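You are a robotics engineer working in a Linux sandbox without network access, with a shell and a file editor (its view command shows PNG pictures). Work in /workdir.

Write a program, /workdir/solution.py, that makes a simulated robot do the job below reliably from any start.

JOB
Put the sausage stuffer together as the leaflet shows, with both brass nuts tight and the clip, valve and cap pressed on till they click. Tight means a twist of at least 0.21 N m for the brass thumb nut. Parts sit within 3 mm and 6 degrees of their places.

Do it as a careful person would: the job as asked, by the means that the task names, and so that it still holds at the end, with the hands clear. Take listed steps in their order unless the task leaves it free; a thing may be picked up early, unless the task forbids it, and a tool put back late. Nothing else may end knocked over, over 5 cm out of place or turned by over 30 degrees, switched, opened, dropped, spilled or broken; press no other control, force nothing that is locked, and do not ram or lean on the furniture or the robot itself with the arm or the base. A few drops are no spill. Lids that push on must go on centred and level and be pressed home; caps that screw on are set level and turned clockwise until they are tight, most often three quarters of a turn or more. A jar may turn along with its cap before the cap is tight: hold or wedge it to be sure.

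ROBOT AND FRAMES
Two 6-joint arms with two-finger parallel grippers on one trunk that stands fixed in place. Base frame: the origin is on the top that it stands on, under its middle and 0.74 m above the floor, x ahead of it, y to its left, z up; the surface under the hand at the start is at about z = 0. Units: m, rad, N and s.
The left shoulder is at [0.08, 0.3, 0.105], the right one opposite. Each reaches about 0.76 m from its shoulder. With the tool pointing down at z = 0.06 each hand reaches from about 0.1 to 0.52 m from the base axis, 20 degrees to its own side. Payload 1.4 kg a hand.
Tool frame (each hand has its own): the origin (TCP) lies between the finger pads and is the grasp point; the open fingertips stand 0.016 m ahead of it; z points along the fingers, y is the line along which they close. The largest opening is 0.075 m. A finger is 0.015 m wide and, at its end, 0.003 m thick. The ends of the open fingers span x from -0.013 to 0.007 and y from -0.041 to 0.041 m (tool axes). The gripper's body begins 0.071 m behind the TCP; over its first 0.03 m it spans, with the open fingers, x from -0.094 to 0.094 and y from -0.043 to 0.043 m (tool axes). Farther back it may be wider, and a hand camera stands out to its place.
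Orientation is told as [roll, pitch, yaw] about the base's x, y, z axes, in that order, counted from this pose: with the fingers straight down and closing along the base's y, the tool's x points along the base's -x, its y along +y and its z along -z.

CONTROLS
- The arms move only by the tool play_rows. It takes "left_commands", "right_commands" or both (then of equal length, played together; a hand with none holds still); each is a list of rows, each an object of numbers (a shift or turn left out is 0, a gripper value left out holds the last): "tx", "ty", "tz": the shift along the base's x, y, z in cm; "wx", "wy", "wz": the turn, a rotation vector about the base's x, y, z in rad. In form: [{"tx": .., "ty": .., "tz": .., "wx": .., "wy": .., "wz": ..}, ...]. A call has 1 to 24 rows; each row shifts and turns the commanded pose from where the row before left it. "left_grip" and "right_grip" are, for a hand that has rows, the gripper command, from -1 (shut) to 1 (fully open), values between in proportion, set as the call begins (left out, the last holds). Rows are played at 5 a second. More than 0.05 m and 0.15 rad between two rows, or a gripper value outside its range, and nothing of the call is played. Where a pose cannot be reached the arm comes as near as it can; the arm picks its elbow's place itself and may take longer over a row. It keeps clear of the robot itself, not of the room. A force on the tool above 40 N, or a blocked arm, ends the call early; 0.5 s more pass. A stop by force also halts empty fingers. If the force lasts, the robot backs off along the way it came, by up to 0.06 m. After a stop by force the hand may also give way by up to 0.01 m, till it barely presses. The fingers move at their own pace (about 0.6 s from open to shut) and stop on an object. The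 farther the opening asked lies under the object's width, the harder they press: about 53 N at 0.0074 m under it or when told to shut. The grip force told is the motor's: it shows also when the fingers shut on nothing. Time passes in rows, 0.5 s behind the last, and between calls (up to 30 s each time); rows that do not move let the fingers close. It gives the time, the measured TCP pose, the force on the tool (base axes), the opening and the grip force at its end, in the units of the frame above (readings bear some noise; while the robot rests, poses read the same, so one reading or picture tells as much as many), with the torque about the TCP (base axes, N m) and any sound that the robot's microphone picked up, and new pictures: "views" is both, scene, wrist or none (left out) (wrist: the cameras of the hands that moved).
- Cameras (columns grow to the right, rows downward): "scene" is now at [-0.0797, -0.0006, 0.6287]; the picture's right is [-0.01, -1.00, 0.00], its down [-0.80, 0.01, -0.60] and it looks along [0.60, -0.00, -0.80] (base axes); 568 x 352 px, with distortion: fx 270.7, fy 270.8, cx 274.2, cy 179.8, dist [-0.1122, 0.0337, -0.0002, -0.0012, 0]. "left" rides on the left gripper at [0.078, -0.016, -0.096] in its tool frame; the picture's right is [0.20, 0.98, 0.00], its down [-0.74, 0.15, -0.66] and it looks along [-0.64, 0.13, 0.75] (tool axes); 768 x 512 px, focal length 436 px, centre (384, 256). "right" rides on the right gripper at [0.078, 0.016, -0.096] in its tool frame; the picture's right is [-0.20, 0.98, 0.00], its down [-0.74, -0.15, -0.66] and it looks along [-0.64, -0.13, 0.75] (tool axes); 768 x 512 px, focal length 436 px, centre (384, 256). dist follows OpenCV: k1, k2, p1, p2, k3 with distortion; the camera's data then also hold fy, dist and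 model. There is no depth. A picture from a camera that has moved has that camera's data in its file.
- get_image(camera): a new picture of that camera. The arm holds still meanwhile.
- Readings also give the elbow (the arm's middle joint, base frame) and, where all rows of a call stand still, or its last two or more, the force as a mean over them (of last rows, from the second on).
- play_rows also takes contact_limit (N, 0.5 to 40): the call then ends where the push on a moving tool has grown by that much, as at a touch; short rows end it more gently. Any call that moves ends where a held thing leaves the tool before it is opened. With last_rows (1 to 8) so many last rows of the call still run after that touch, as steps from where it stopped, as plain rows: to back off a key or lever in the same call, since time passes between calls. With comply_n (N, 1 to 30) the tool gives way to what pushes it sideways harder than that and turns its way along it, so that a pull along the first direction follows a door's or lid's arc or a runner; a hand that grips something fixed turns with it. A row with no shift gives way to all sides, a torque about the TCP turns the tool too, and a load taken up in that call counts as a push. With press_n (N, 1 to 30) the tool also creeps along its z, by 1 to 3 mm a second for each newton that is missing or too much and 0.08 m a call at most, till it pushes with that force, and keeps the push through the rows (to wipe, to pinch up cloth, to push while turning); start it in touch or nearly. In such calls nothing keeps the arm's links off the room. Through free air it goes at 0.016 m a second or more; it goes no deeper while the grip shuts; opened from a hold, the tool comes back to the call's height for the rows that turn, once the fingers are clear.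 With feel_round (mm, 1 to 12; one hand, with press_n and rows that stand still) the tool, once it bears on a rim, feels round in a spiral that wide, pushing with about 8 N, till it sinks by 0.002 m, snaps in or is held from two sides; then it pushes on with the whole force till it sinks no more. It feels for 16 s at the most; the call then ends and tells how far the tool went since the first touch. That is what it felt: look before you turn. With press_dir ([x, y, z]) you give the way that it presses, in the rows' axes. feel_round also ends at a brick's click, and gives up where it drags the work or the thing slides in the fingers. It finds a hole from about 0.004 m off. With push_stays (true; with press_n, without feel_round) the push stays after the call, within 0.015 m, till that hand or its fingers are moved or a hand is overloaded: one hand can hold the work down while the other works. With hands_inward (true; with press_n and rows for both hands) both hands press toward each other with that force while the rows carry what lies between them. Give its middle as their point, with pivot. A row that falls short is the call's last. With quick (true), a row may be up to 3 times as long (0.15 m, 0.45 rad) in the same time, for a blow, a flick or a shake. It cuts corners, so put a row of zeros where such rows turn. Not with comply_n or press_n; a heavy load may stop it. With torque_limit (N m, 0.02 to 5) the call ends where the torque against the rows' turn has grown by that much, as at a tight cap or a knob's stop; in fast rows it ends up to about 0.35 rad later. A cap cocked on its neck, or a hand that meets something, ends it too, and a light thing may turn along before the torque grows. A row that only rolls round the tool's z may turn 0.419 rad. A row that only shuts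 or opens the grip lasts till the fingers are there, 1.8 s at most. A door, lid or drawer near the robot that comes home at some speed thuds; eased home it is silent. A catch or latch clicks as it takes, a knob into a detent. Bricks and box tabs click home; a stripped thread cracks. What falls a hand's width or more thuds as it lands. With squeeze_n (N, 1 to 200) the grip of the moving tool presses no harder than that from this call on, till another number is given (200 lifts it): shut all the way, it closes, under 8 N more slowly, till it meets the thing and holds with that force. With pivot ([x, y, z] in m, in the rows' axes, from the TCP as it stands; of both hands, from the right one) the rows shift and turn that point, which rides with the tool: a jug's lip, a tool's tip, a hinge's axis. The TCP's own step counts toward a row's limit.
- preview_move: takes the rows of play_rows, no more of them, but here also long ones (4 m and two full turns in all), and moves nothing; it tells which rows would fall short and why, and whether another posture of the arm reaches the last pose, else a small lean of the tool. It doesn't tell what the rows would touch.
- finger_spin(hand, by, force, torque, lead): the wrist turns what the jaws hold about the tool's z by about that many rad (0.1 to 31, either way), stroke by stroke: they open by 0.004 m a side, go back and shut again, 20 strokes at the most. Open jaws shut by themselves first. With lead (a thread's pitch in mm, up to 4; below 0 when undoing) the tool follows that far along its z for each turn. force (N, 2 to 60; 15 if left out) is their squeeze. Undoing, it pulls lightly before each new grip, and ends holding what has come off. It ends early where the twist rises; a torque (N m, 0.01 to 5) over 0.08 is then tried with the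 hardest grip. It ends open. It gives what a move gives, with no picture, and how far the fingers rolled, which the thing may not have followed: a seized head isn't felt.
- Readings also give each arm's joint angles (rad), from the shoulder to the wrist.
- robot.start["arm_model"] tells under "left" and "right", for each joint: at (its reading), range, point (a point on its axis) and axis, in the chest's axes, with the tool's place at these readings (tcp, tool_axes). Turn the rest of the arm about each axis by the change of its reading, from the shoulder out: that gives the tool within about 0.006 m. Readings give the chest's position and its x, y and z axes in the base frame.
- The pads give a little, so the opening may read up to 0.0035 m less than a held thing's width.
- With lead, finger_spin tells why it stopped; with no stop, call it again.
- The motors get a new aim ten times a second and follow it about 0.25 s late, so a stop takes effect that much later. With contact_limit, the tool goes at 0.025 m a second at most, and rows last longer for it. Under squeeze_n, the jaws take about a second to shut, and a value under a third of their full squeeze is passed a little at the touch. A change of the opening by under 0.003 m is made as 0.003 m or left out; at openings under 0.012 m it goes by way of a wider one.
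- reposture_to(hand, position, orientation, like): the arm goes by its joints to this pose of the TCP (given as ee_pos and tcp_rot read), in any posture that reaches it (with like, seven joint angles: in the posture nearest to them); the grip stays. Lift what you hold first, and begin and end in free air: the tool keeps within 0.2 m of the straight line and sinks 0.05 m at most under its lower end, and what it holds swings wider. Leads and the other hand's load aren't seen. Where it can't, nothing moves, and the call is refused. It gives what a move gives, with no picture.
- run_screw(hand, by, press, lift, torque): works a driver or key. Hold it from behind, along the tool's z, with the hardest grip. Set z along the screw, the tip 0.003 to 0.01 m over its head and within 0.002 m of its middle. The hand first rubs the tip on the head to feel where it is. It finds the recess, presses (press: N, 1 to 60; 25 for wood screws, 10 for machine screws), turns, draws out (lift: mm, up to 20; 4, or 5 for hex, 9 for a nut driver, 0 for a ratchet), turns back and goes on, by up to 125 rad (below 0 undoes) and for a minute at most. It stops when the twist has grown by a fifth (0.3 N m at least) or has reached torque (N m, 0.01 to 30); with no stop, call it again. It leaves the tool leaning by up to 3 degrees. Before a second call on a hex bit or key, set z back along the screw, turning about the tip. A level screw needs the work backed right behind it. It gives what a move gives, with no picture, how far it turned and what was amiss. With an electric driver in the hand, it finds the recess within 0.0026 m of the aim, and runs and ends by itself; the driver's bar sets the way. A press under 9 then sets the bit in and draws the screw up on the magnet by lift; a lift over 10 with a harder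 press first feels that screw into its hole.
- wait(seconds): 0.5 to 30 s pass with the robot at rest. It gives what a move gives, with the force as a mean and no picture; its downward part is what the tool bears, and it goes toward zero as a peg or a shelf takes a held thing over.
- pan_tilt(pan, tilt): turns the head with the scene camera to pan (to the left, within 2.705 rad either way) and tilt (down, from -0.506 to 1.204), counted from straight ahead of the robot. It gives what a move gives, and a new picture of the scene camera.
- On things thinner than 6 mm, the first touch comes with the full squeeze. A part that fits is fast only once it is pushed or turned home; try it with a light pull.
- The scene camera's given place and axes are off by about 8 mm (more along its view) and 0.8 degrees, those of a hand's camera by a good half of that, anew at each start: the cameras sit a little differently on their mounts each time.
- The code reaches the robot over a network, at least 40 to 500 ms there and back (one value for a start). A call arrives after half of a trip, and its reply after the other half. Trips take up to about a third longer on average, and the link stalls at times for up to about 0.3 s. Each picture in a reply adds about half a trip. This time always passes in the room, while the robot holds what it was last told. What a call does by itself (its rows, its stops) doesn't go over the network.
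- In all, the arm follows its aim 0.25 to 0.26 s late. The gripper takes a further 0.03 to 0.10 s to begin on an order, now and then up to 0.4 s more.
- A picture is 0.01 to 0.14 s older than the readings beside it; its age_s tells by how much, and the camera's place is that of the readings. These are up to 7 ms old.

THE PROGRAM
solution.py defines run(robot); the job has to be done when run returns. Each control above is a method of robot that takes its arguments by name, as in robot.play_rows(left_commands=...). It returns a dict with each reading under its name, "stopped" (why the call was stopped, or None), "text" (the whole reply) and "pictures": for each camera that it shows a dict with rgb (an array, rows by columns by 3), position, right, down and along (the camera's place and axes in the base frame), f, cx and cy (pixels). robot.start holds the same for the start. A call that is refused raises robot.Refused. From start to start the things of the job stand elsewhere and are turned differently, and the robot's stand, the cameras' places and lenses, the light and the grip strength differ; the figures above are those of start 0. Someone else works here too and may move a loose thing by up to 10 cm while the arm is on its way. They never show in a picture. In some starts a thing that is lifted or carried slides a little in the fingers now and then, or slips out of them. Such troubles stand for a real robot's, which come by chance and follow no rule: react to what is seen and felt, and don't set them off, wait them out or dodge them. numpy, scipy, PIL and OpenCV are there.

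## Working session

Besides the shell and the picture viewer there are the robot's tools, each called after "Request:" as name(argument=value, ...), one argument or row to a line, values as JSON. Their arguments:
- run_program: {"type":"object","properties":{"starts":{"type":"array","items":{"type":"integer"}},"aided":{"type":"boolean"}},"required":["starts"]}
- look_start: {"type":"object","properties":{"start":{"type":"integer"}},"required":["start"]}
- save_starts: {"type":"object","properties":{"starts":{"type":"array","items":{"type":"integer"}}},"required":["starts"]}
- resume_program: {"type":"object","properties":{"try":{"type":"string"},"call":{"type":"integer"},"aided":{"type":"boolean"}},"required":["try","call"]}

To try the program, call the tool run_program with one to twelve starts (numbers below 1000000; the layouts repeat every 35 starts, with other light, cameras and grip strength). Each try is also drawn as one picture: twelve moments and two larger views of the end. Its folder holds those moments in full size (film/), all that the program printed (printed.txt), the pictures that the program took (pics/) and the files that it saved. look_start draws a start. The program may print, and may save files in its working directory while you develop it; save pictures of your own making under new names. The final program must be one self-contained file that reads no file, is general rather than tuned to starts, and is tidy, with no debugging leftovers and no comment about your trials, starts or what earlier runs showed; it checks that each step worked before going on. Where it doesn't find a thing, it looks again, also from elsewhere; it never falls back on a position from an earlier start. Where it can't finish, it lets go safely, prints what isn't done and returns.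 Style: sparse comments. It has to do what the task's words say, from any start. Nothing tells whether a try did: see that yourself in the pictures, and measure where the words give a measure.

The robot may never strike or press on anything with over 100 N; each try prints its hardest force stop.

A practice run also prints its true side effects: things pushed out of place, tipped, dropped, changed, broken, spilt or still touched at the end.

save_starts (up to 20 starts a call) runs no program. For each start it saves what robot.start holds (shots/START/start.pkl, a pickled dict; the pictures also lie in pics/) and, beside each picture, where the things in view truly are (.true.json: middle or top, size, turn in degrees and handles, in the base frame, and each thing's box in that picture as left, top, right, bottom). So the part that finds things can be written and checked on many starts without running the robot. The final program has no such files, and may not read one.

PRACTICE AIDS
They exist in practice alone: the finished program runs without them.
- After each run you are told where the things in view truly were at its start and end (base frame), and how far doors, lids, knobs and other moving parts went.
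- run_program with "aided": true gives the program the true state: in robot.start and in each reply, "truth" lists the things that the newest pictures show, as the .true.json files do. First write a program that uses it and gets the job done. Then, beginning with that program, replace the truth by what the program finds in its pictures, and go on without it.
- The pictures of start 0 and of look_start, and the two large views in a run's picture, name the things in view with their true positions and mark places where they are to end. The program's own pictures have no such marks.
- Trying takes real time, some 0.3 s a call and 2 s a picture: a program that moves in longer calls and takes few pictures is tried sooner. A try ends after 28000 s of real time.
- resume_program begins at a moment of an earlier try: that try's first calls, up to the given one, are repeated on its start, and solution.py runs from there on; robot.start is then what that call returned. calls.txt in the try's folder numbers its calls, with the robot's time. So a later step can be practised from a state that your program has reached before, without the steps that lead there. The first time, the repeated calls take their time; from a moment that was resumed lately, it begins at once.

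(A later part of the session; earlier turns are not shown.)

```bash
cd /workdir && cat src/j_plan.py src/k_steps.py
```

```text
# ---------------------------------------------------------------- planning paths, views and grasps

CRUISING_GAP, LEAST_GAP = 0.014, 0.0012
APPROACH, NEAR = 0.075, 0.028
NARROW, RELEASE = 0.007, 0.003
STOPOVER, DEAD_END = 2.5, 25
PAD_CORNERS = np.array([(-9, -14), (7, 15.5)])
HAND_CORNERS = np.array([(-0.008, 0.016, 1), (0.007, 0.016, 1), (-0.066, -0.059, 1), (-0.098, -0.067, 1),
                         (0.092, -0.086, 1)])

Hold = collections.namedtuple('Hold', 'arm tool site turn')
Move = collections.namedtuple('Move', 'body hold stopover')


def backed(T, distance):
    return T @ pose(-distance * EZ)


def detours(arm, ends, count, rng):
    """Joint angles scattered about the straight way between two postures, mostly above it."""
    between = ends[0] + np.clip(rng.uniform(-0.4, 1.4, (count, 1)), 0, 1) * (ends[1] - ends[0])
    scale = rng.uniform(0.05, 1, (count, 1))
    moved = shifted(forward(arm.side, between), scale * rng.normal((0, 0, 0.1), (0.11, 0.11, 0.06), (count, 3)))
    bent = between + scale * (rng.normal(0, 0.2, (count, 6)) / JOINT_WEIGHT ** 0.6 + (0, -0.3, -0.15, 0, 0, 0))
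    return np.r_[inverse(arm.side, moved), bent]


def plan_path(world, arm, goal):
    """Tool poses along straight joint moves that keep clear of everything; a lazy roadmap finds the corners."""
    load = apply(arm.held.local, arm.held.shape.cloud) if arm.held else None
    ends = np.array([arm.angles, inverse(arm.side, goal)])
    within_limits(ends[1])

    def margins(tools):
        return np.c_[world.clearance(arm, tools, arm.width, load), world.altitude(tools, arm.width, load)]

    def between(a, b, step):
        return forward(arm.side, np.linspace(a, b, int(abs((b - a) * JOINT_WEIGHT).max() / step) + 2)[1:])

    def free(tools):
        leeway = end_margins - 1.5 * MM + 0.2 * norm(tools[:, None, :3, 3] - end_poses[:, :3, 3])[..., None]
        good = (margins(tools) >= np.minimum(leeway.min(1), (CRUISING_GAP, world.floor))).all(1)
        if arm.held and arm.held.kind == 'barrel':
            good &= (tools @ arm.held.local)[:, 2, 2] > np.cos(28 * DEG)
        return good

    end_poses, rng = forward(arm.side, ends), np.random.default_rng(0)
    end_margins, nodes, checked = margins(end_poses), ends, {}
    exits = [exit for d in (0.025, 0.05, 0.09, 0.14) for exit in (shifted(end_poses, d * EZ), backed(end_poses, d))]
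    for count in (0, 20, 60, 150, 300):
        extra = detours(arm, ends, count, rng) if count else inverse(arm.side, np.concatenate(exits))
        extra = extra[arm.calibration.room(extra) > 0.04]
        for batch in np.array_split(extra, len(extra) // 50 + 1):
            nodes = np.r_[nodes, batch[free(forward(arm.side, batch))]] if len(batch) else nodes
        lengths = norm((nodes[:, None] - nodes) * JOINT_WEIGHT) + 0.05
        for (i, j), passable in checked.items():
            lengths[i, j] = lengths[j, i] = lengths[i, j] * passable
        for _ in range(40 + count):
            before = csgraph.dijkstra(lengths ** (1.5 if count > 20 else 1), indices=1, return_predecessors=True)[1]
            route = [0]
            while before[route[-1]] >= 0:
                route.append(before[route[-1]])
            if len(route) == 1:
                break
            for i, j in zip(route, route[1:]):
                if (i, j) not in checked:
                    checked[i, j] = free(between(nodes[i], nodes[j], 0.02)).all()
                if not checked[i, j]:
                    lengths[i, j] = lengths[j, i] = 0
                    break
            else:
                legs = [between(nodes[i], nodes[j], 0.035 if arm.held else 0.05) for i, j in zip(route, route[1:])]
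                return [T for leg in legs for T in (*leg, leg[-1])][:-1]
    raise Trouble('there is no free path')


def reach_cost(arm, tools, lenience=0):
    """A cost for being near a joint's limit at any of the poses along the last but two axis."""
    room = arm.calibration.room(inverse(arm.side, tools)).min(-1)
    return np.where(room > 0.045 - 0.035 * lenience, np.maximum(1 - room / 0.25, 0) ** 2 * 2.5, np.inf)


def gap_cost(gap, lenience=0):
    return np.where(gap > LEAST_GAP - 2 * MM * lenience, np.maximum(1 - gap / (6 * MM), 0) ** 2 * 4, np.inf)


def clutter_cost(world, tools, opening):
    return np.clip(-world.altitude(tools, opening) / 0.003, 0, 8)


def mishap_cost(world, tools):
    """A cost for tool poses like those at which something went wrong before."""
    cost = np.zeros(len(tools))
    for T in world.mishaps:
        apart = norm(tools[:, :3, 3] - T[:3, 3]) / 0.03, norm((tools[:, :3, :3] - T[:3, :3]).reshape(-1, 9)) / 0.6
        cost += 2 * np.exp(-apart[0] ** 2 - apart[1] ** 2)
    return cost


def plan_view(world, arm, marks, distance, unlike=(), subject=None, others=None, berth=0.04):
    """A tool pose whose camera shows the marks, from a direction unlike the given ones."""
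    middle = marks.mean(0)
    heading = np.arctan2(*(middle - shoulder(arm.side))[1::-1])
    grid = np.array(list(itertools.product(
        np.arange(-100, 101, 25), np.arange(-20, 81, 16), (-35, 0, 35), (-0.35, 0, 0.35), (1, 1.25, 1.5))))
    R = rz(heading) @ rx(grid[:, 2] * DEG) @ ry(-grid[:, 1] * DEG) @ rz(grid[:, 0] * DEG) @ TOOL_DOWN
    rays = unit(np.c_[grid[:, 3], np.full(len(grid), -0.27), np.ones(len(grid))]) @ arm.camera.local[:3, :3].T
    sights = np.einsum('nij,nj->ni', R, rays)
    tools = pose(middle - sights * distance * grid[:, 4:] - R @ arm.camera.local[:3, 3], R)
    cost = reach_cost(arm, tools[:, None]) + 0.3 * norm((inverse(arm.side, tools) - arm.angles) * JOINT_WEIGHT)
    cost += 1.5 * (grid[:, 4] - 1) + abs(grid[:, 3]) + 2 * (sights[:, 2] + 0.72) ** 2
    for direction in unlike:
        cost += 2.5 * (sights @ unit(direction)) ** 2
    order = np.argsort(cost)[:np.isfinite(cost).sum()]
    best, best_cost = None, np.inf
    for batch in np.split(order, range(60, len(order), 60)):
        if not len(batch) or cost[batch[0]] > best_cost:
            break
        batch = batch[world.altitude(tools[batch], arm.width) > world.floor + 0.01]
        for k in batch[world.clearance(arm, tools[batch], arm.width, others=others, berth=berth) > 0.018]:
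            if cost[k] < best_cost:
                camera = tools[k] @ arm.camera.local
                blockers = world.blockers(camera, subject)
                blockers[world.arms.index(arm)] = hand_mesh(arm.gap_mm), inv(arm.camera.local)
                p = apply(inv(camera), marks)
                lost = hidden(p, blockers, 4 * MM) | (abs(p[:, :2]) > p[:, 2:] * (0.82, 0.54)).any(1)
                if lost.mean() < 0.8 and cost[k] + 5 * lost.mean() < best_cost:
                    best, best_cost = tools[k], cost[k] + 5 * lost.mean()
    return best


class Grasps:
    """All the tool poses, in a part's frame, that pinch it at one of its sites."""

    def __init__(self, shape):
        poses, details, sites = [], [], []
        leans, offsets = np.arange(-170, 181, 10), list(itertools.product((-5, -1, 3), (5, 9, 12, 14.5, 17)))
        if shape.mesh.radius < 0.013:
            offsets = list(itertools.product(np.arange(-7, 6, 1.5), np.arange(9, 18, 1.5)))
        for site, flip, lean in itertools.product(shape.sites, (1, -1)[:1 + (len(shape.alike) == 1)],
                                                  leans[abs(leans) <= shape.lean]):
            y = flip * np.asarray(site.axis)
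            z = rot(y * lean * DEG) @ -EZ
            x = np.cross(y, z)
            face = np.array([u * site.half_length * np.cross(y, EZ) + v * site.half_height * EZ
                             for u in np.linspace(-1, 1, 9) for v in np.linspace(-1, 1, 9)]) @ np.c_[x, z]
            for offset in offsets:
                depth = np.minimum(face + offset - PAD_CORNERS[0], PAD_CORNERS[1] - face - offset).min(1)
                touch = face[depth > 1.5]
                if len(touch) and np.ptp(touch, axis=0).max() > 3:
                    weak = np.maximum(1 - norm(np.ptp(touch, axis=0)) / 14, 0) + np.maximum(1 - depth.max() / 6, 0)
                    cost = site.cost + 2 * weak ** 2 + (lean / 50) ** 2 + 0.02 * norm(np.subtract(offset, (-1, 6)))
                    poses.append(pose((site.centre - np.c_[x, z] @ offset) * MM, np.c_[x, y, z]))
                    details.append((site.width * MM, cost))
                    sites.append(site)
        poses, details = np.array(poses), np.array(details)
        keep = np.ones(len(poses), bool)
        for width, distance in itertools.product(set(details[:, 0]), (0, 0.012, 0.03)):
            for k in np.array_split(np.flatnonzero(keep & (details[:, 0] == width)), len(poses) // 200 + 1):
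                balls = placed_balls(backed(poses[k], distance), hand_balls(round(self.opening(width) / MM)))
                keep[k] = (shape.distance(balls[..., :3]) - balls[..., 3]).min(1) > 2 * MM
        self.poses, self.widths, self.costs = poses[keep], *details[keep].T
        self.sites = list(itertools.compress(sites, keep))

    @staticmethod
    def opening(width):
        return min(width + 0.014, FULL_OPENING)


@functools.lru_cache()
def grasps_of(shape):
    return Grasps(shape)


class Holds:
    """What it costs to take or leave a part at some poses with each grasp; collisions are checked on demand."""

    def __init__(self, world, arm, body, parts, rise, picking, holds=None, widths=None, ignore=()):
        grasps = grasps_of(body.shape)
        self.world, self.arm, self.parts, self.rise, self.picking = world, arm, parts, rise, picking
        self.holds, self.widths = (grasps.poses, grasps.widths) if holds is None else (holds, widths)
        self.lenience = holds is not None
        self.backs, self.ignore = (0.012, 0.035, APPROACH) if picking else (0.012, 0.04), (body, *ignore)
        upward = np.einsum('pi,hij->phj', parts[:, 2, :3], self.holds[:, :3]) + parts[:, None, 2, 3:] * (0, 0, 0, 1)
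        lowest = (upward[..., [0, 2, 3]] @ HAND_CORNERS.T).min(-1) - abs(upward[..., 1]) * (self.widths / 2 + 0.008)
        self.cost, self.checked = np.full(lowest.shape, np.inf), np.zeros(lowest.shape, bool)
        rows, columns = np.nonzero((upward[..., 2] < -0.15) & (lowest > LEAST_GAP - 3 * MM * self.lenience))
        tools = parts[rows] @ self.holds[columns]
        stations = np.stack([tools, shifted(tools, rise), backed(tools, self.backs[-1])], 1)
        self.cost[rows, columns] = (reach_cost(arm, stations, self.lenience) + 0.5 * (1 + upward[rows, columns, 2])
                                    + mishap_cost(world, tools))

    def gaps(self, tools, width, opening):
        stations = [(backed(tools, d), opening) for d in (0, *self.backs)]
        stations += [(shifted(tools, t * self.rise), width) for t in (0.5, 1)]
        gap, parked = np.full(len(tools), FAR), [forward(-self.arm.side, PARKED)]
        for poses, jaws in stations:
            left = gap > -2 * MM * self.lenience
            if left.any():
                gap[left] = np.minimum(gap[left], self.world.clearance(
                    self.arm, poses[left], jaws, ignore=self.ignore, others=parked, taper=12 if self.picking else 30))
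        return gap

    def confirm(self, rows, columns):
        fresh = ~self.checked[rows, columns]
        for width in set(self.widths[columns[fresh]]):
            k = fresh & (self.widths[columns] == width)
            tools = self.parts[rows[k]] @ self.holds[columns[k]]
            if self.picking:
                cost = gap_cost(self.gaps(tools, width, Grasps.opening(width)))
                tight = cost > 1.5
                cost[tight] = np.minimum(cost[tight], 1.5 + gap_cost(self.gaps(tools[tight], width, width + NARROW)))
            else:
                cost = gap_cost(self.gaps(tools, width, width + RELEASE) + 0.7 * MM, self.lenience)
            self.cost[rows[k], columns[k]] += cost + clutter_cost(self.world, tools, width)
        self.checked[rows, columns] = True


def cheapest(base, *ends):
    """The grasp that costs least at all ends together: its cost, its index and the pose to use at each end."""
    while True:
        total = base + sum(end.cost.min(0) for end in ends)
        order = np.argsort(total)[:min(24, np.isfinite(total).sum())]
        if not len(order):
            return np.inf, None, None
        rows = [end.cost[:, order].argmin(0) for end in ends]
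        if all(end.checked[r[0], order[0]] for end, r in zip(ends, rows)):
            return total[order[0]], order[0], [r[0] for r in rows]
        for end, r in zip(ends, rows):
            end.confirm(r, order)


def free_spots(world, body):
    """Places on the table, within easy reach, that leave room round a part."""
    spots = np.array(list(itertools.product(np.arange(0.14, 0.47, 0.02), np.arange(-0.38, 0.39, 0.02), [0.01])))
    room = np.min([norm(spots[:, :2] - shoulder(side)[:2]) - 0.11 for side in (1, -1)], 0)
    room = np.minimum(room, ground_value(ndimage.distance_transform_edt(world.relief == 0) * GROUND_CELL, spots) - 0.02)
    for other in world.bodies:
        if other.known and other is not body:
            room = np.minimum(room, cKDTree(apply(other.T, other.shape.cloud)[:, :2]).query(spots[:, :2])[0])
    spare, chosen = room - body.shape.mesh.radius, []
    for k in np.argsort(0.1 * abs(spots[:, 0] - 0.3) - np.minimum(spare, 0.05)):
        if spare[k] > 0.018 and all(norm(spots[k] - c) > 0.075 for c in chosen):
            chosen.append(spots[k])
    return np.array(chosen[:12]).reshape(-1, 3) * (1, 1, 0)


def resting_poses(shape, spots, rests):
    poses = []
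    for rest in rests:
        centred = shifted(rest, apply(rest, shape.mesh.centre) * (-1, -1, 0))
        turns = ALL_ROUND[:1] if shape.round and abs(rest[2, 2]) > 0.9 else ALL_ROUND[::2]
        poses += [pose(spot, R) @ centred for spot in spots for R in turns]
    return np.array(poses).reshape(-1, 4, 4)


def best_leg(body, starts, ends):
    """The cost of the best way to carry a part from one set of poses to another, and the hold for it."""
    grasps = grasps_of(body.shape)
    legs = [(*cheapest(grasps.costs, start, end), start) for start, end in zip(starts, ends)]
    cost, grasp, rows, start = min(legs, key=lambda leg: leg[0])
    if grasp is None:
        return np.inf, None
    turn = body.shape.alike[rows[0]]
    return cost, Hold(start.arm, turn @ grasps.poses[grasp], grasps.sites[grasp], turn)


def holds_at(world, body, T, rise, picking, ignore=()):
    return [Holds(world, arm, body, T @ body.shape.alike, rise, picking, ignore=ignore) for arm in world.arms]


def plan_stopover(world, body, picks, seats, limit):
    """The cheapest move to a free place on the table, counting the way on to the seats if any are given."""
    shape, costs = body.shape, grasps_of(body.shape).costs
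    stops = resting_poses(shape, free_spots(world, body), shape.rests if shape.round else shape.rests[:1])
    holds = [holds_at(world, body, T, 0.03 * EZ, True) for T in stops]

    def hope(there):
        first, second = (min((costs + a.cost.min(0) + b.cost.min(0)).min() for a, b in zip(there, ends))
                         for ends in (picks, seats or there))
        return STOPOVER + first + min(second, DEAD_END)

    move, hopes = None, np.array([hope(there) for there in holds])
    for _ in range(25):
        if not len(hopes) or hopes.min() >= limit:
            break
        k = hopes.argmin()
        cost, hold = best_leg(body, picks, holds[k])
        cost += STOPOVER + min(best_leg(body, holds[k], seats or holds[k])[0], DEAD_END)
        if cost < limit:
            limit, move = cost, Move(body, hold, stops[k])
        hopes = np.array([hope(there) if old < limit else old for old, there in zip(hopes, holds)])
        hopes[k] = np.inf
    return move


def plan_move(world, body, seat, rise):
    """The next move toward seating a part: straight there, by way of the table, or clearing away a neighbour."""
    lift = lift_for(world, body)
    picks, seats = holds_at(world, body, body.T, lift, True), holds_at(world, body, seat, rise, False)
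    cost, hold = best_leg(body, picks, seats)
    move = Move(body, hold, None) if hold else None
    if best_leg(body, picks, picks)[1]:
        least = best_leg(body, seats, seats)[0]
        if cost > least + STOPOVER:
            move = plan_stopover(world, body, picks, seats, cost) or move
        return move
    loose = [other for other in world.bodies if other.known and other.shape.sites and not other.fitted
             and other is not body]
    loose.sort(key=lambda other: norm(other.middle - body.middle) - other.shape.mesh.radius)
    for count in (1, 2):
        for others in itertools.combinations(loose[:4], count):
            picks = holds_at(world, body, body.T, lift, True, others)
            if best_leg(body, picks, picks)[1]:
                for other in others:
                    move = move or plan_stopover(world, other, holds_at(world, other, other.T, lift_for(world, other),
                                                                        True), None, np.inf)
            if move:
                return move
    return None


def lift_for(world, body):
    """How far a part has to go straight up to come free of where it is."""
    heights = np.arange(0.02, 0.11, 0.005)
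    gaps = np.full(len(heights), FAR)
    cloud = apply(body.T, body.shape.cloud) + heights[:, None, None] * EZ
    for other in world.bodies:
        if other.known and other is not body and other.kind != 'leaflet':
            gaps = np.minimum(gaps, other.shape.distance(apply(inv(other.T), cloud)).min(1))
    return (heights[np.argmax(gaps > 6 * MM)] + 0.008) * EZ


# ---------------------------------------------------------------- the leaflet

class Step:
    """A part's seat on its parent, how far out of it the two first meet (mm) and the push that sends it home (N)."""

    def __init__(self, name, body, parent, seat, entry, push=0, way_out=EZ, clicks=False):
        self.name, self.body, self.parent, self.push, self.clicks = name, body, parent, push, clicks
        self.local, self.entry, self.way_out = pose(np.multiply(seat, MM)), entry * MM, way_out
        self.nose = way_out * (body.shape.mesh.vertices @ way_out).min()

    @property
    def seat(self):
        return self.parent.T @ self.local

    @property
    def out(self):
        return self.parent.T[:3, :3] @ self.way_out

    @property
    def rise(self):
        return self.out * (self.entry + 0.012)

    @property
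    def height(self):
        return (self.body.T - self.seat)[:3, 3] @ self.out

    @property
    def turn(self):
        """Of the turns that leave the part alike, the one that it has on its seat."""
        alike = self.body.shape.alike
        return alike[np.einsum('nij,ij->n', alike[:, :3, :3], (inv(self.seat) @ self.body.T)[:3, :3]).argmax()]

    def error(self):
        """How far the part is from its seat, as a twist in the seat's axes."""
        twist = twist_between(self.seat, self.body.T @ inv(self.turn))
        twist[5] *= not self.body.shape.round
        return twist

    @property
    def dip(self):
        return min(self.entry - 1.5 * MM, 4 * MM)

    @property
    def engaged(self):
        error = self.error()
        return (norm(np.cross(error[:3], self.way_out)) < 5 * MM and norm(error[3:]) < 15 * DEG
                and -6 * MM < self.height < self.entry - 0.6 * self.dip)

    def seated(self, shift=2.5 * MM, turn=5 * DEG):
        error = self.error()
        return norm(np.cross(error[:3], self.way_out)) < shift and self.height < shift and norm(error[3:]) < turn


def leaflet_steps(world):
    frame, barrel, piston, yoke, rod = (world[kind] for kind in ('frame', 'barrel', 'piston', 'yoke', 'rod'))
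    nuts = [body for body in world.bodies if body.kind == 'nut']
    return [Step('drip pan', world['pan'], frame, (0, -115, 14), 3.2),
            Step('barrel', barrel, frame, (0, 0, 14), 12),
            Step('horn', world['horn'], barrel, (0, -46, 23.3), 34),
            Step('clip', world['clip'], barrel, (0, -48.5, 32.2), 8.9, 32, clicks=True),
            Step('piston', piston, barrel, (0, 0, 73), 22, 12),
            Step('valve', world['valve'], piston, VENT, 4.8, 32, clicks=True),
            Step('yoke', yoke, frame, (0, 0, 143.8), 27.2),
            Step('first nut', nuts[0], frame, (-70, 0, 153.6), 17.7),
            Step('second nut', nuts[1], frame, (70, 0, 153.6), 17.7),
            Step('rod', rod, yoke, (0, 0, -41), 86),
            Step('cap', world['cap'], rod, (0, 0, 116), 13, 32, clicks=True),
            Step('crank', world['crank'], yoke, (16, -45, 28.2), 23, 8, way_out=-EY)]
```

```bash
cd /workdir && cat src/m_handle.py src/n_job.py
```

```text
# ---------------------------------------------------------------- handling parts

GENTLY = dict(contact_limit=12)


def travel(world, arm, goal, then=(), **options):
    """Takes a hand to a pose, provided that the robot will let it go on from there as planned."""
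    for _ in range(4):
        path = plan_path(world, arm, goal)
        if arm.allowed(path) and (not len(then) or arm.allowed(path[::-1][::len(path) // 16 + 1][::-1] + list(then))):
            stopped = arm.follow(path, **options)
            world.other(arm).barred.clear()
            if stopped:
                raise Trouble(f'the {arm.name} arm was stopped on its way: {stopped}')
            return
        if world.clearance(arm, np.array([goal, *then]), arm.width, ignore=world.bodies).min() < -5 * MM:
            break
    raise Trouble(f'the {arm.name} arm would meet the robot')


def park(world, arm):
    if norm(arm.angles - PARKED) > 0.2:
        travel(world, arm, forward(arm.side, PARKED))


def marks_of(body):
    points = body.shape.cloud
    return apply(body.T, points[np.linspace(0, len(points) - 1, 16).astype(int)])


def go_and_see(world, arm, marks, distance, **wishes):
    """Brings an arm's camera to where it shows the marks; False if there is no such place."""
    for _ in range(3):
        view = plan_view(world, arm, marks, distance, **wishes)
        if view is None:
            break
        try:
            travel(world, arm, view)
            return True
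        except Trouble as trouble:
            note('no view', trouble)
            arm.barred.append(inverse(arm.side, view))
    return False


def take_hold(world, body, hold):
    """Makes a part ride with the hand that has closed on it, lined up between the pads."""
    arm, site = hold.arm, hold.site
    body.origin = body.T if body.parent is None else body.origin
    body.put(body.guess(), 0, arm.calibration)
    centre = apply(hold.turn, np.multiply(site.centre, MM))
    lever = adjoint(pose(centre, inv(body.local)[:3, :3]))
    body.loosen(lever @ spread((0.5, 2, 0.5), (3, 1.5, 3)) @ lever.T)
    across = body.local[1, :3]
    rows, misses, widths = [np.r_[across, np.cross(centre, across)]], [-apply(body.local, centre)[1]], [0.3 * MM]
    for direction, half in ((np.cross(site.axis, EZ), site.half_length), (EZ, site.half_height)):
        if half > 2 and body.kind != 'horn':
            direction = hold.turn[:3, :3] @ direction
            rows.append(np.r_[0, 0, 0, np.cross(direction, across)])
            misses.append(-direction @ across)
            widths.append(1.2 * DEG)
    rows = np.array(rows) / np.array(widths)[:, None]
    world.belief.absorb(arm.calibration.guess().inverse() @ body.guess(), rows.T @ rows,
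                        rows.T @ np.divide(misses, widths))
    arm.held, arm.grasped, arm.held_width = body, centre, arm.width
    arm.changed_load()


def allow_sliding(arm, shift, turn):
    lever = adjoint(pose(arm.grasped, inv(arm.held.local)[:3, :3]))
    arm.held.loosen(lever @ spread((shift, 0.1, shift), (0.2 * turn, turn, 0.2 * turn)) @ lever.T)


def check_held(world, arm, shift=1.0, turn=2.5):
    """Looks at the part in a hand, allowing for it having slid between the pads."""
    for scale in (1, 6):
        if arm.empty:
            raise Trouble(f'the {arm.held.kind} has slipped out')
        allow_sliding(arm, scale * shift, scale * turn)
        if arm.held in world.look(arm, arm.held):
            return
    raise Trouble(f'the {arm.held.kind} does not show in the hand')


def approach_gap(world, arm, tool, opening):
    return world.clearance(arm, np.array([backed(tool, d) for d in (0, 0.006, 0.012, 0.02, 0.035)]), opening).min()


def best_opening(world, arm, tool, width):
    """The opening that leaves most room on both sides of the fingers."""
    openings = np.minimum(width + np.array([NARROW, 0.01, 0.014, 0.02, 0.028]), FULL_OPENING)
    return max(openings, key=lambda jaws: min(approach_gap(world, arm, tool, jaws), 7 * MM) - 0.02 * jaws)


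def reach_round(world, body, hold, onward):
    """Puts the open fingers round a part, correcting the aim from ever closer looks."""
    arm, planned = hold.arm, body.T @ hold.tool
    park(world, world.other(arm))
    opening = best_opening(world, arm, planned, hold.site.width * MM)
    travel(world, arm, backed(planned, APPROACH), [planned, shifted(planned, onward)], **arm.jaws(opening))
    for distance in (NEAR, 0.012):
        body.loosen(body.upright_spread((0.7, 0.7, 0.1), (0.1, 0.1, 1)))
        if body not in world.look(arm, body):
            raise Missing(body)
        goal = body.T @ hold.tool
        note('pick', body.kind, twist_between(planned, goal), 'opening', opening / MM)
        if (norm(goal[:3, 3] - planned[:3, 3]) > 10 * MM or norm(twist_between(planned, goal)[3:]) > 15 * DEG
                or approach_gap(world, arm, goal, opening) < 0.3 * MM or reach_cost(arm, goal[None], 1) == np.inf):
            raise Trouble(f'the {body.kind} lies otherwise than planned for')
        arm.settle(backed(goal, distance), within=distance / 8, tries=2, **({} if distance == NEAR else GENTLY))
    arm.glide(goal, 0.004, **GENTLY)
    arm.settle(goal, within=1.3 * MM, tries=2, **GENTLY)
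    note('at grasp', arm.miss(goal, np.zeros(3)) @ goal[:3, :3] / MM)
    if norm(arm.miss(goal, np.zeros(3))) > 3 * MM:
        world.mishaps.append(goal)
        raise Trouble(f'the fingers did not get round the {body.kind}')
    return opening


def grasp(world, body, hold, onward):
    arm, opening = hold.arm, reach_round(world, body, hold, onward)
    arm.grip(0)
    note('width', arm.width / MM, hold.site.width)
    if not -4.5 < arm.width / MM - hold.site.width < 2.5 or arm.width < 1 * MM:
        arm.grip(opening)
        world.mishaps.append(arm.T)
        raise Trouble(f'the fingers did not close on the {body.kind}')
    take_hold(world, body, hold)


def pick(world, body, hold):
    arm, lift = hold.arm, lift_for(world, body)
    grasp(world, body, hold, lift)
    stopped = arm.glide(shifted(arm.T, lift), 0.006)
    if stopped:
        raise Trouble(f'the {body.kind} did not come up: {stopped}')
    check_held(world, arm, 0.5, 2)


def best_place(world, arm, places, rise):
    """Of some poses for a held part, the index of the one that it is best put at."""
    ends = Holds(world, arm, arm.held, places, rise, False, inv(arm.held.local)[None], np.array([arm.width]))
    rows = cheapest(0, ends)[2]
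    if rows is None:
        raise Trouble(f'the {arm.held.kind} cannot be put there as it is held')
    return rows[0]


def let_go(world, arm, parent=None):
    """Opens a hand as far as there is room and draws it back."""
    body = arm.held
    body.put(body.guess(), body.upright_spread(0.6, 1.2), parent)
    arm.held = None
    way = np.array([backed(arm.T, d) for d in (0, 0.012, 0.04)])
    openings = np.minimum(arm.width + np.array([0.016, 0.011, 0.007, 0.0045]), FULL_OPENING)
    roomy = [jaws for jaws in openings if world.clearance(arm, way, jaws, ignore=(body,)).min() > 1.5 * MM]
    arm.grip(roomy[0] if roomy else openings[-1])
    arm.changed_load()
    arm.follow(line(arm.T, way[1], 0.003) + line(way[1], way[2], 0.008))


def put_down(world, arm, places):
    """Stands the held part on the best of some free places."""
    body = arm.held
    places = (places[:, None] @ body.shape.alike).reshape(-1, 4, 4)
    T = places[best_place(world, arm, places, 0.03 * EZ)]
    world.mishaps.append(T @ inv(body.local))
    travel(world, arm, shifted(T, 0.03 * EZ) @ inv(body.local))
    check_held(world, arm)
    arm.settle(shifted(T, 0.006 * EZ) @ inv(body.local), within=1.5 * MM)
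    arm.glide(shifted(T, -0.001 * EZ) @ inv(body.local), 0.003, contact_limit=8)
    note('put down', (body.T - T)[:3, 3] / MM)
    if norm(body.middle - apply(T, body.shape.mesh.centre)) > 6 * MM:
        arm.glide(shifted(arm.T, 0.025 * EZ))
        raise Trouble(f'something is in the way of the {body.kind}')
    world.mishaps.pop()
    let_go(world, arm)
    body.loosen(body.upright_spread((1.5, 1.5, 1), 3))
    rest_on_table(world, body)
    if body not in world.look(arm, body):
        raise Missing(body)


def rest_on_table(world, body):
    """Takes in that a part lies on the table in the nearest of its resting poses."""
    up = body.T[2, :3]
    ways = [rest @ turn for rest in body.shape.rests for turn in body.shape.alike]
    rest = max(ways, key=lambda T: T[2, :3] @ up)
    if body.shape.round and abs(rest[2, 2]) < 0.9:
        rest = rest @ pose(R=rz(swing(up * (1, 1, 0), rest[2, :3])[2]))
    level = turned(body.T, swing(body.T[:3, :3] @ rest[2, :3], EZ), body.middle)
    level[2, 3] = rest[2, 3] + 0.01 * (level[2, 3] - rest[2, 3] > 0.006)
    world.belief.tie(body.guess(), level, body.upright_spread((300, 300, 0.3), (0.4, 0.4, 300)))


def watch(world, arm, step, way):
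    """Brings the other hand's camera to where it shows a seat from the side, clear of a hand's way."""
    observer, mouth = world.other(arm), apply(step.seat, step.nose) + step.entry * step.out
    marks = np.r_[marks_of(step.body)[::2], mouth + 0.012 * ALL_ROUND[::3, 0]]
    for berth in (0.045, 0.08):
        if not go_and_see(world, observer, marks, 0.22, unlike=[mouth - arm.camera.T[:3, 3]], subject=step.body,
                          others=[arm.T, *way], berth=berth):
            break
        if arm.allowed(way):
            return True
        arm.barred.clear()
    park(world, observer)
    return False


class Insertion:
    """Guides a held part onto its seat, watched by both hands' cameras."""

    def __init__(self, world, arm, step):
        self.world, self.arm, self.step, self.body = world, arm, step, step.body
        self.watched, self.clicks_before, alike = False, world.clicks, step.body.shape.alike
        self.turn = step.turn if step.engaged else alike[best_place(world, arm, step.seat @ alike, step.rise)]

    def goal(self, height):
        return shifted(self.step.seat @ self.turn, height * self.step.out) @ inv(self.body.local)

    @property
    def nose(self):
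        return apply(self.body.local @ inv(self.turn), self.step.nose)

    @property
    def clicked(self):
        return self.step.clicks and self.world.clicks > self.clicks_before

    def look(self):
        if self.arm.held and self.arm.empty:
            raise Trouble(f'the {self.body.kind} has slipped out')
        cameras = (self.arm, self.world.other(self.arm))[:1 + self.watched]
        seen = [self.body in self.world.look(arm, self.body, self.step.parent) for arm in cameras]
        note('look', self.step.name, self.step.error())
        return any(seen)

    def touched(self):
        self.arm.calibration.bend()
        allow_sliding(self.arm, 0.3, 1)
        self.look()

    def hover(self):
        way = [self.goal(0), backed(self.goal(0), 0.04)]
        if not self.step.engaged:
            travel(self.world, self.arm, self.goal(self.step.entry + 0.012), way)
        check_held(self.world, self.arm)
        self.watched = watch(self.world, self.arm, self.step, way)

    def enter(self):
        """Lines the part up and lowers it a little way in; after some misses it feels for the opening."""
        arm, step = self.arm, self.step
        for attempt in range(6):
            arm.settle(self.goal(step.entry + 0.007), self.nose, 2 * MM, 2)
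            self.look()
            arm.glide(self.goal(step.entry + 0.003), 0.002)
            self.look()
            stopped = arm.glide(self.goal(step.entry - step.dip - 2 * MM), 0.0015, contact_limit=7)
            self.touched()
            note('probe', bool(stopped), 'in by', (step.entry - step.height) / MM)
            if attempt % 3 == 2 and not (step.engaged or self.clicked):
                arm.play([arm.aim] * 3, press_n=8, feel_round=3, press_dir=list(-step.out))
                self.touched()
                note('felt', step.error())
            if step.engaged or self.clicked:
                return
        raise Trouble(f'the {self.body.kind} does not go in')

    def slide(self):
        for _ in range(3):
            before = self.step.height
            if self.clicked:
                break
            stopped = self.arm.glide(self.goal(-1.5 * MM), 0.003, contact_limit=10)
            self.touched()
            note('slid', bool(stopped))
            if self.step.height < 2 * MM or self.step.height > before - 2 * MM or self.body.kind == 'nut':
                break

    def press(self):
        """Pushes harder and harder, up to the step's force or a click."""
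        arm, step, base = self.arm, self.step, self.arm.aim
        if self.clicked or not step.push:
            return
        for force in np.arange(6, 1.4 * step.push, 5):
            stopped = arm.lean(base, -force * step.out, self.nose)
            note('pressed', force, arm.force, step.error())
            if stopped or self.clicked or arm.force @ step.out > step.push:
                break
        arm.relax()
        self.touched()

    def withdraw(self):
        self.arm.glide(self.goal(self.step.entry + 0.01), 0.003, contact_limit=15)

    @property
    def home(self):
        return self.clicked if self.step.clicks else self.step.height < (12 if self.body.kind == 'nut' else 3) * MM

    def run(self):
        """Gives whether the part is seen, or was heard, to be on its seat once the hand has let go."""
        step = self.step
        self.hover()
        for again in (True, False):
            if not step.engaged:
                try:
                    self.enter()
                except Trouble:
                    self.world.mishaps.append(self.goal(0))
                    self.withdraw()
                    raise
            self.slide()
            self.press()
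            if self.home or not again:
                break
            self.withdraw()
        let_go(self.world, self.arm, step.parent)
        self.body.loosen(self.body.upright_spread((0.5, 0.5, 2), 1))
        if self.clicked:
            self.body.put(step.parent.guess() @ (step.local @ self.turn), spread(0.5, 1), step.parent)
        if not self.look() and not self.clicked:
            raise Missing(self.body)
        return self.clicked if step.clicks else step.seated()


class Screwing:
    """Turns a nut down its post in strokes about the upright, with the hand leaning as it has to."""

    TURNS = rz(-np.arange(48) * 7.5 * DEG)
    OPENING, SQUEEZE, DRAG, TIGHT = 0.038, 18, 0.17, 0.33

    def __init__(self, world, step):
        self.world, self.step, self.nut = world, step, step.body
        self.arm, self.tools = self.longest_stroke()

    def on_axis(self, height):
        return shifted(self.step.seat, height * self.step.out)

    def longest_stroke(self):
        """The arm and the tool poses, in the seat's frame, of the best clockwise stroke."""
        world, grasps, options = self.world, grasps_of(self.nut.shape), []
        leans = np.round(np.arctan2(grasps.poses[:, 1, 2], -grasps.poses[:, 2, 2]) / DEG)
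        lowest = placed_balls(grasps.poses, hand_balls(30))[..., 2].min(1)
        for arm, lean in itertools.product(world.arms, np.unique(leans[abs(leans) < 75])):
            usable = np.flatnonzero((leans == lean) & (lowest > 3 * MM))
            if not len(usable):
                continue
            k = usable[grasps.costs[usable].argmin()]
            tools = pose(R=self.TURNS) @ grasps.poses[k]
            placed, parked = self.on_axis(0) @ tools, [forward(-arm.side, PARKED)]
            good = arm.calibration.room(inverse(arm.side, np.stack([placed, shifted(placed, 0.012 * EZ)]))).min(0) > 0.1
            good &= mishap_cost(world, placed) < 1.5
            if good.any():
                good[good] = world.clearance(arm, placed[good], self.OPENING, ignore=[self.nut], others=parked,
                                             taper=30) > 2 * MM
            runs = ndimage.label(np.tile(good, 2))[0]
            if runs.any():
                run = np.flatnonzero(runs == np.bincount(runs)[1:].argmax() + 1)[:24] % len(tools)
                options.append((len(run) - 0.7 * grasps.costs[k], arm, tools[run]))
                note('stroke option', arm.name, lean, len(run), grasps.costs[k])
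        if not options or max(len(option[2]) for option in options) < 5:
            raise Trouble('there is no room to turn the nut')
        return max(options, key=lambda option: option[0])[1:]

    def progress(self, tools):
        return np.argmin([norm(twist_between(self.arm.T, T)[3:]) for T in tools])

    def swing_to(self, index):
        """Takes the open fingers round the nut to a pose of the stroke."""
        arm, tools = self.arm, self.on_axis(max(self.step.height, 0)) @ self.tools
        way = np.linspace(self.progress(tools), index, abs(self.progress(tools) - index) + 1).astype(int)
        if arm.follow(shifted(tools[way], 1 * MM * EZ), wait=2, rest=1, **arm.jaws(self.OPENING)):
            raise Trouble('the hand was stopped on its way round the nut')
        if norm(arm.miss(tools[index], np.zeros(3))) > 2.5 * MM:
            arm.settle(tools[index], within=2 * MM, tries=2)

    def take(self, squeeze):
        """Grips the nut at the start of a stroke and gives the stroke's poses."""
        self.swing_to(0)
        self.arm.grip(0, squeeze)
        if abs(self.arm.width - 0.0275) > 3 * MM:
            raise Trouble('the fingers did not close on the nut')
        return self.on_axis(max(self.step.height, 0) - 0.5 * MM) @ self.tools

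    def twist(self, tools):
        """Turns through some poses and gives the twist that is left standing; None if the turn was cut short."""
        stopped = self.arm.follow(tools, free=False, rest=3)
        note('turned', self.progress(self.on_axis(0) @ self.tools), 'torque', self.arm.torque, 'force', self.arm.force, 'width', self.arm.width / MM)
        return None if stopped else self.arm.torque @ self.step.out

    def measure(self):
        self.nut.loosen(spread((0.1, 0.1, 1), 0.1))
        self.arm.calibration.bend()
        self.world.look(self.arm, self.nut, self.step.parent)
        note('look', self.step.error(), [t['centre'] + [t['yaw']] for t in DEV['reply'].get('truth', []) if 'nut' in t['name']])

    def run_down(self):
        """Turns with a light grip, which slips when the nut has landed."""
        for count in range(int(12 * len(self.TURNS) / len(self.tools))):
            twist = self.twist(self.take(self.SQUEEZE))
            dragging = twist is None or twist > self.DRAG
            if dragging or count % 2:
                self.measure()
            if self.step.height < (3 if dragging else 1) * MM:
                return
        raise Trouble('the nut does not run down its thread')

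    def tighten(self):
        """Turns with the full grip, bit by bit, and lets go while the twist stands."""
        for _ in range(int(3 * len(self.TURNS) / len(self.tools))):
            tools, firm = self.take(200), 0
            for k in range(1, len(tools), 3):
                twist = self.twist(tools[k:k + 3])
                if twist is None:
                    break
                firm = firm + 1 if twist > self.TIGHT else 0
                if firm == 2:
                    self.arm.grip(self.OPENING)
                    return
        raise Trouble('the nut does not get tight')

    def run(self):
        world, arm, step = self.world, self.arm, self.step
        door = arm.calibration.room(inverse(arm.side, backed(step.seat @ self.tools, APPROACH))).argmax()
        self.nut.put(step.parent.guess() @ (inv(step.parent.T) @ self.on_axis(step.height)), spread(0.5, 0.5), step.parent)
        reach_round(world, self.nut, Hold(arm, self.tools[door], self.nut.shape.sites[0], np.eye(4)), 0 * EZ)
        try:
            self.run_down()
            self.tighten()
        finally:
            self.swing_to(door)
            arm.glide(backed(arm.T, 0.04), 0.006)
        self.measure()
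        return step.seated()


# ---------------------------------------------------------------- the job

def survey(world):
    """Looks the table over with both hands' cameras, which also calibrates the arms."""
    for arm in world.arms:
        world.find_mount(arm, world.robot.start['pictures'][arm.name])
    for arm in world.arms:
        park(world, arm)
    for arm in world.arms:
        seen = []
        for x, y in ((0.33, 0.05), (0.5, 0.1), (0.48, 0.33), (0.25, 0.33), (0.22, 0.08), (0.35, 0)):
            marks = (x, y * arm.side, 0) + 0.07 * ALL_ROUND[::3, 0]
            if go_and_see(world, arm, marks, 0.36, unlike=seen[-1:]):
                world.look(arm)
                discover(world, *world.latest)
                seen.append(marks[0] - arm.camera.T[:3, 3])
        park(world, arm)


def clear_hands(world):
    """Leaves both hands empty and off the work, whatever went wrong."""
    for arm in world.arms:
        body = arm.held
        if body and arm.empty:
            body.lose()
            arm.held = None
        elif body:
            arm.glide(shifted(arm.T, lift_for(world, body)), 0.005, **GENTLY)
            spots = resting_poses(body.shape, free_spots(world, body), body.shape.rests)
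            put_down(world, arm, np.r_[spots, [body.origin]])
        if world.clearance(arm, arm.T[None], arm.width)[0] < 0.01 or world.altitude(arm.T[None], arm.width)[0] < 0.02:
            arm.glide(backed(arm.T, 0.03), 0.006, **GENTLY)


def advance(world, step):
    """Makes one move toward a step; gives whether the step is done."""
    clear_hands(world)
    for body in (step.parent, step.body):
        if not body.known:
            search(world, body)
    if step.body.kind == 'nut' and step.engaged:
        return Screwing(world, step).run()
    move = plan_move(world, step.body, step.seat, step.rise)
    if move is None:
        raise Trouble(f'there is no way to take the {step.name}')
    note('move', move.body.kind, move.hold.arm.name, move.stopover is not None)
    if move.stopover is not None:
        pick(world, move.body, move.hold)
        put_down(world, move.hold.arm, move.stopover[None])
        return False
    if step.engaged:
        grasp(world, step.body, move.hold, step.rise)
    else:
        pick(world, step.body, move.hold)
    return Insertion(world, move.hold.arm, step).run() and step.body.kind != 'nut'


def do_step(world, step):
    setbacks = 0
    for _ in range(20):
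        try:
            if advance(world, step):
                step.body.fitted = True
                return
        except Trouble as trouble:
            note('TROUBLE', trouble)
            setbacks += 1
            if setbacks == int(CONFIG.get('setbacks', 10)):
                raise
            if isinstance(trouble, Missing):
                trouble.body.lose()
    raise Trouble(f'the {step.name} would not stay on its seat')


def search(world, body):
    raise KeyboardInterrupt


def run(robot):
    world = World(robot)
    survey(world)
    for step in leaflet_steps(world):
        do_step(world, step)
```

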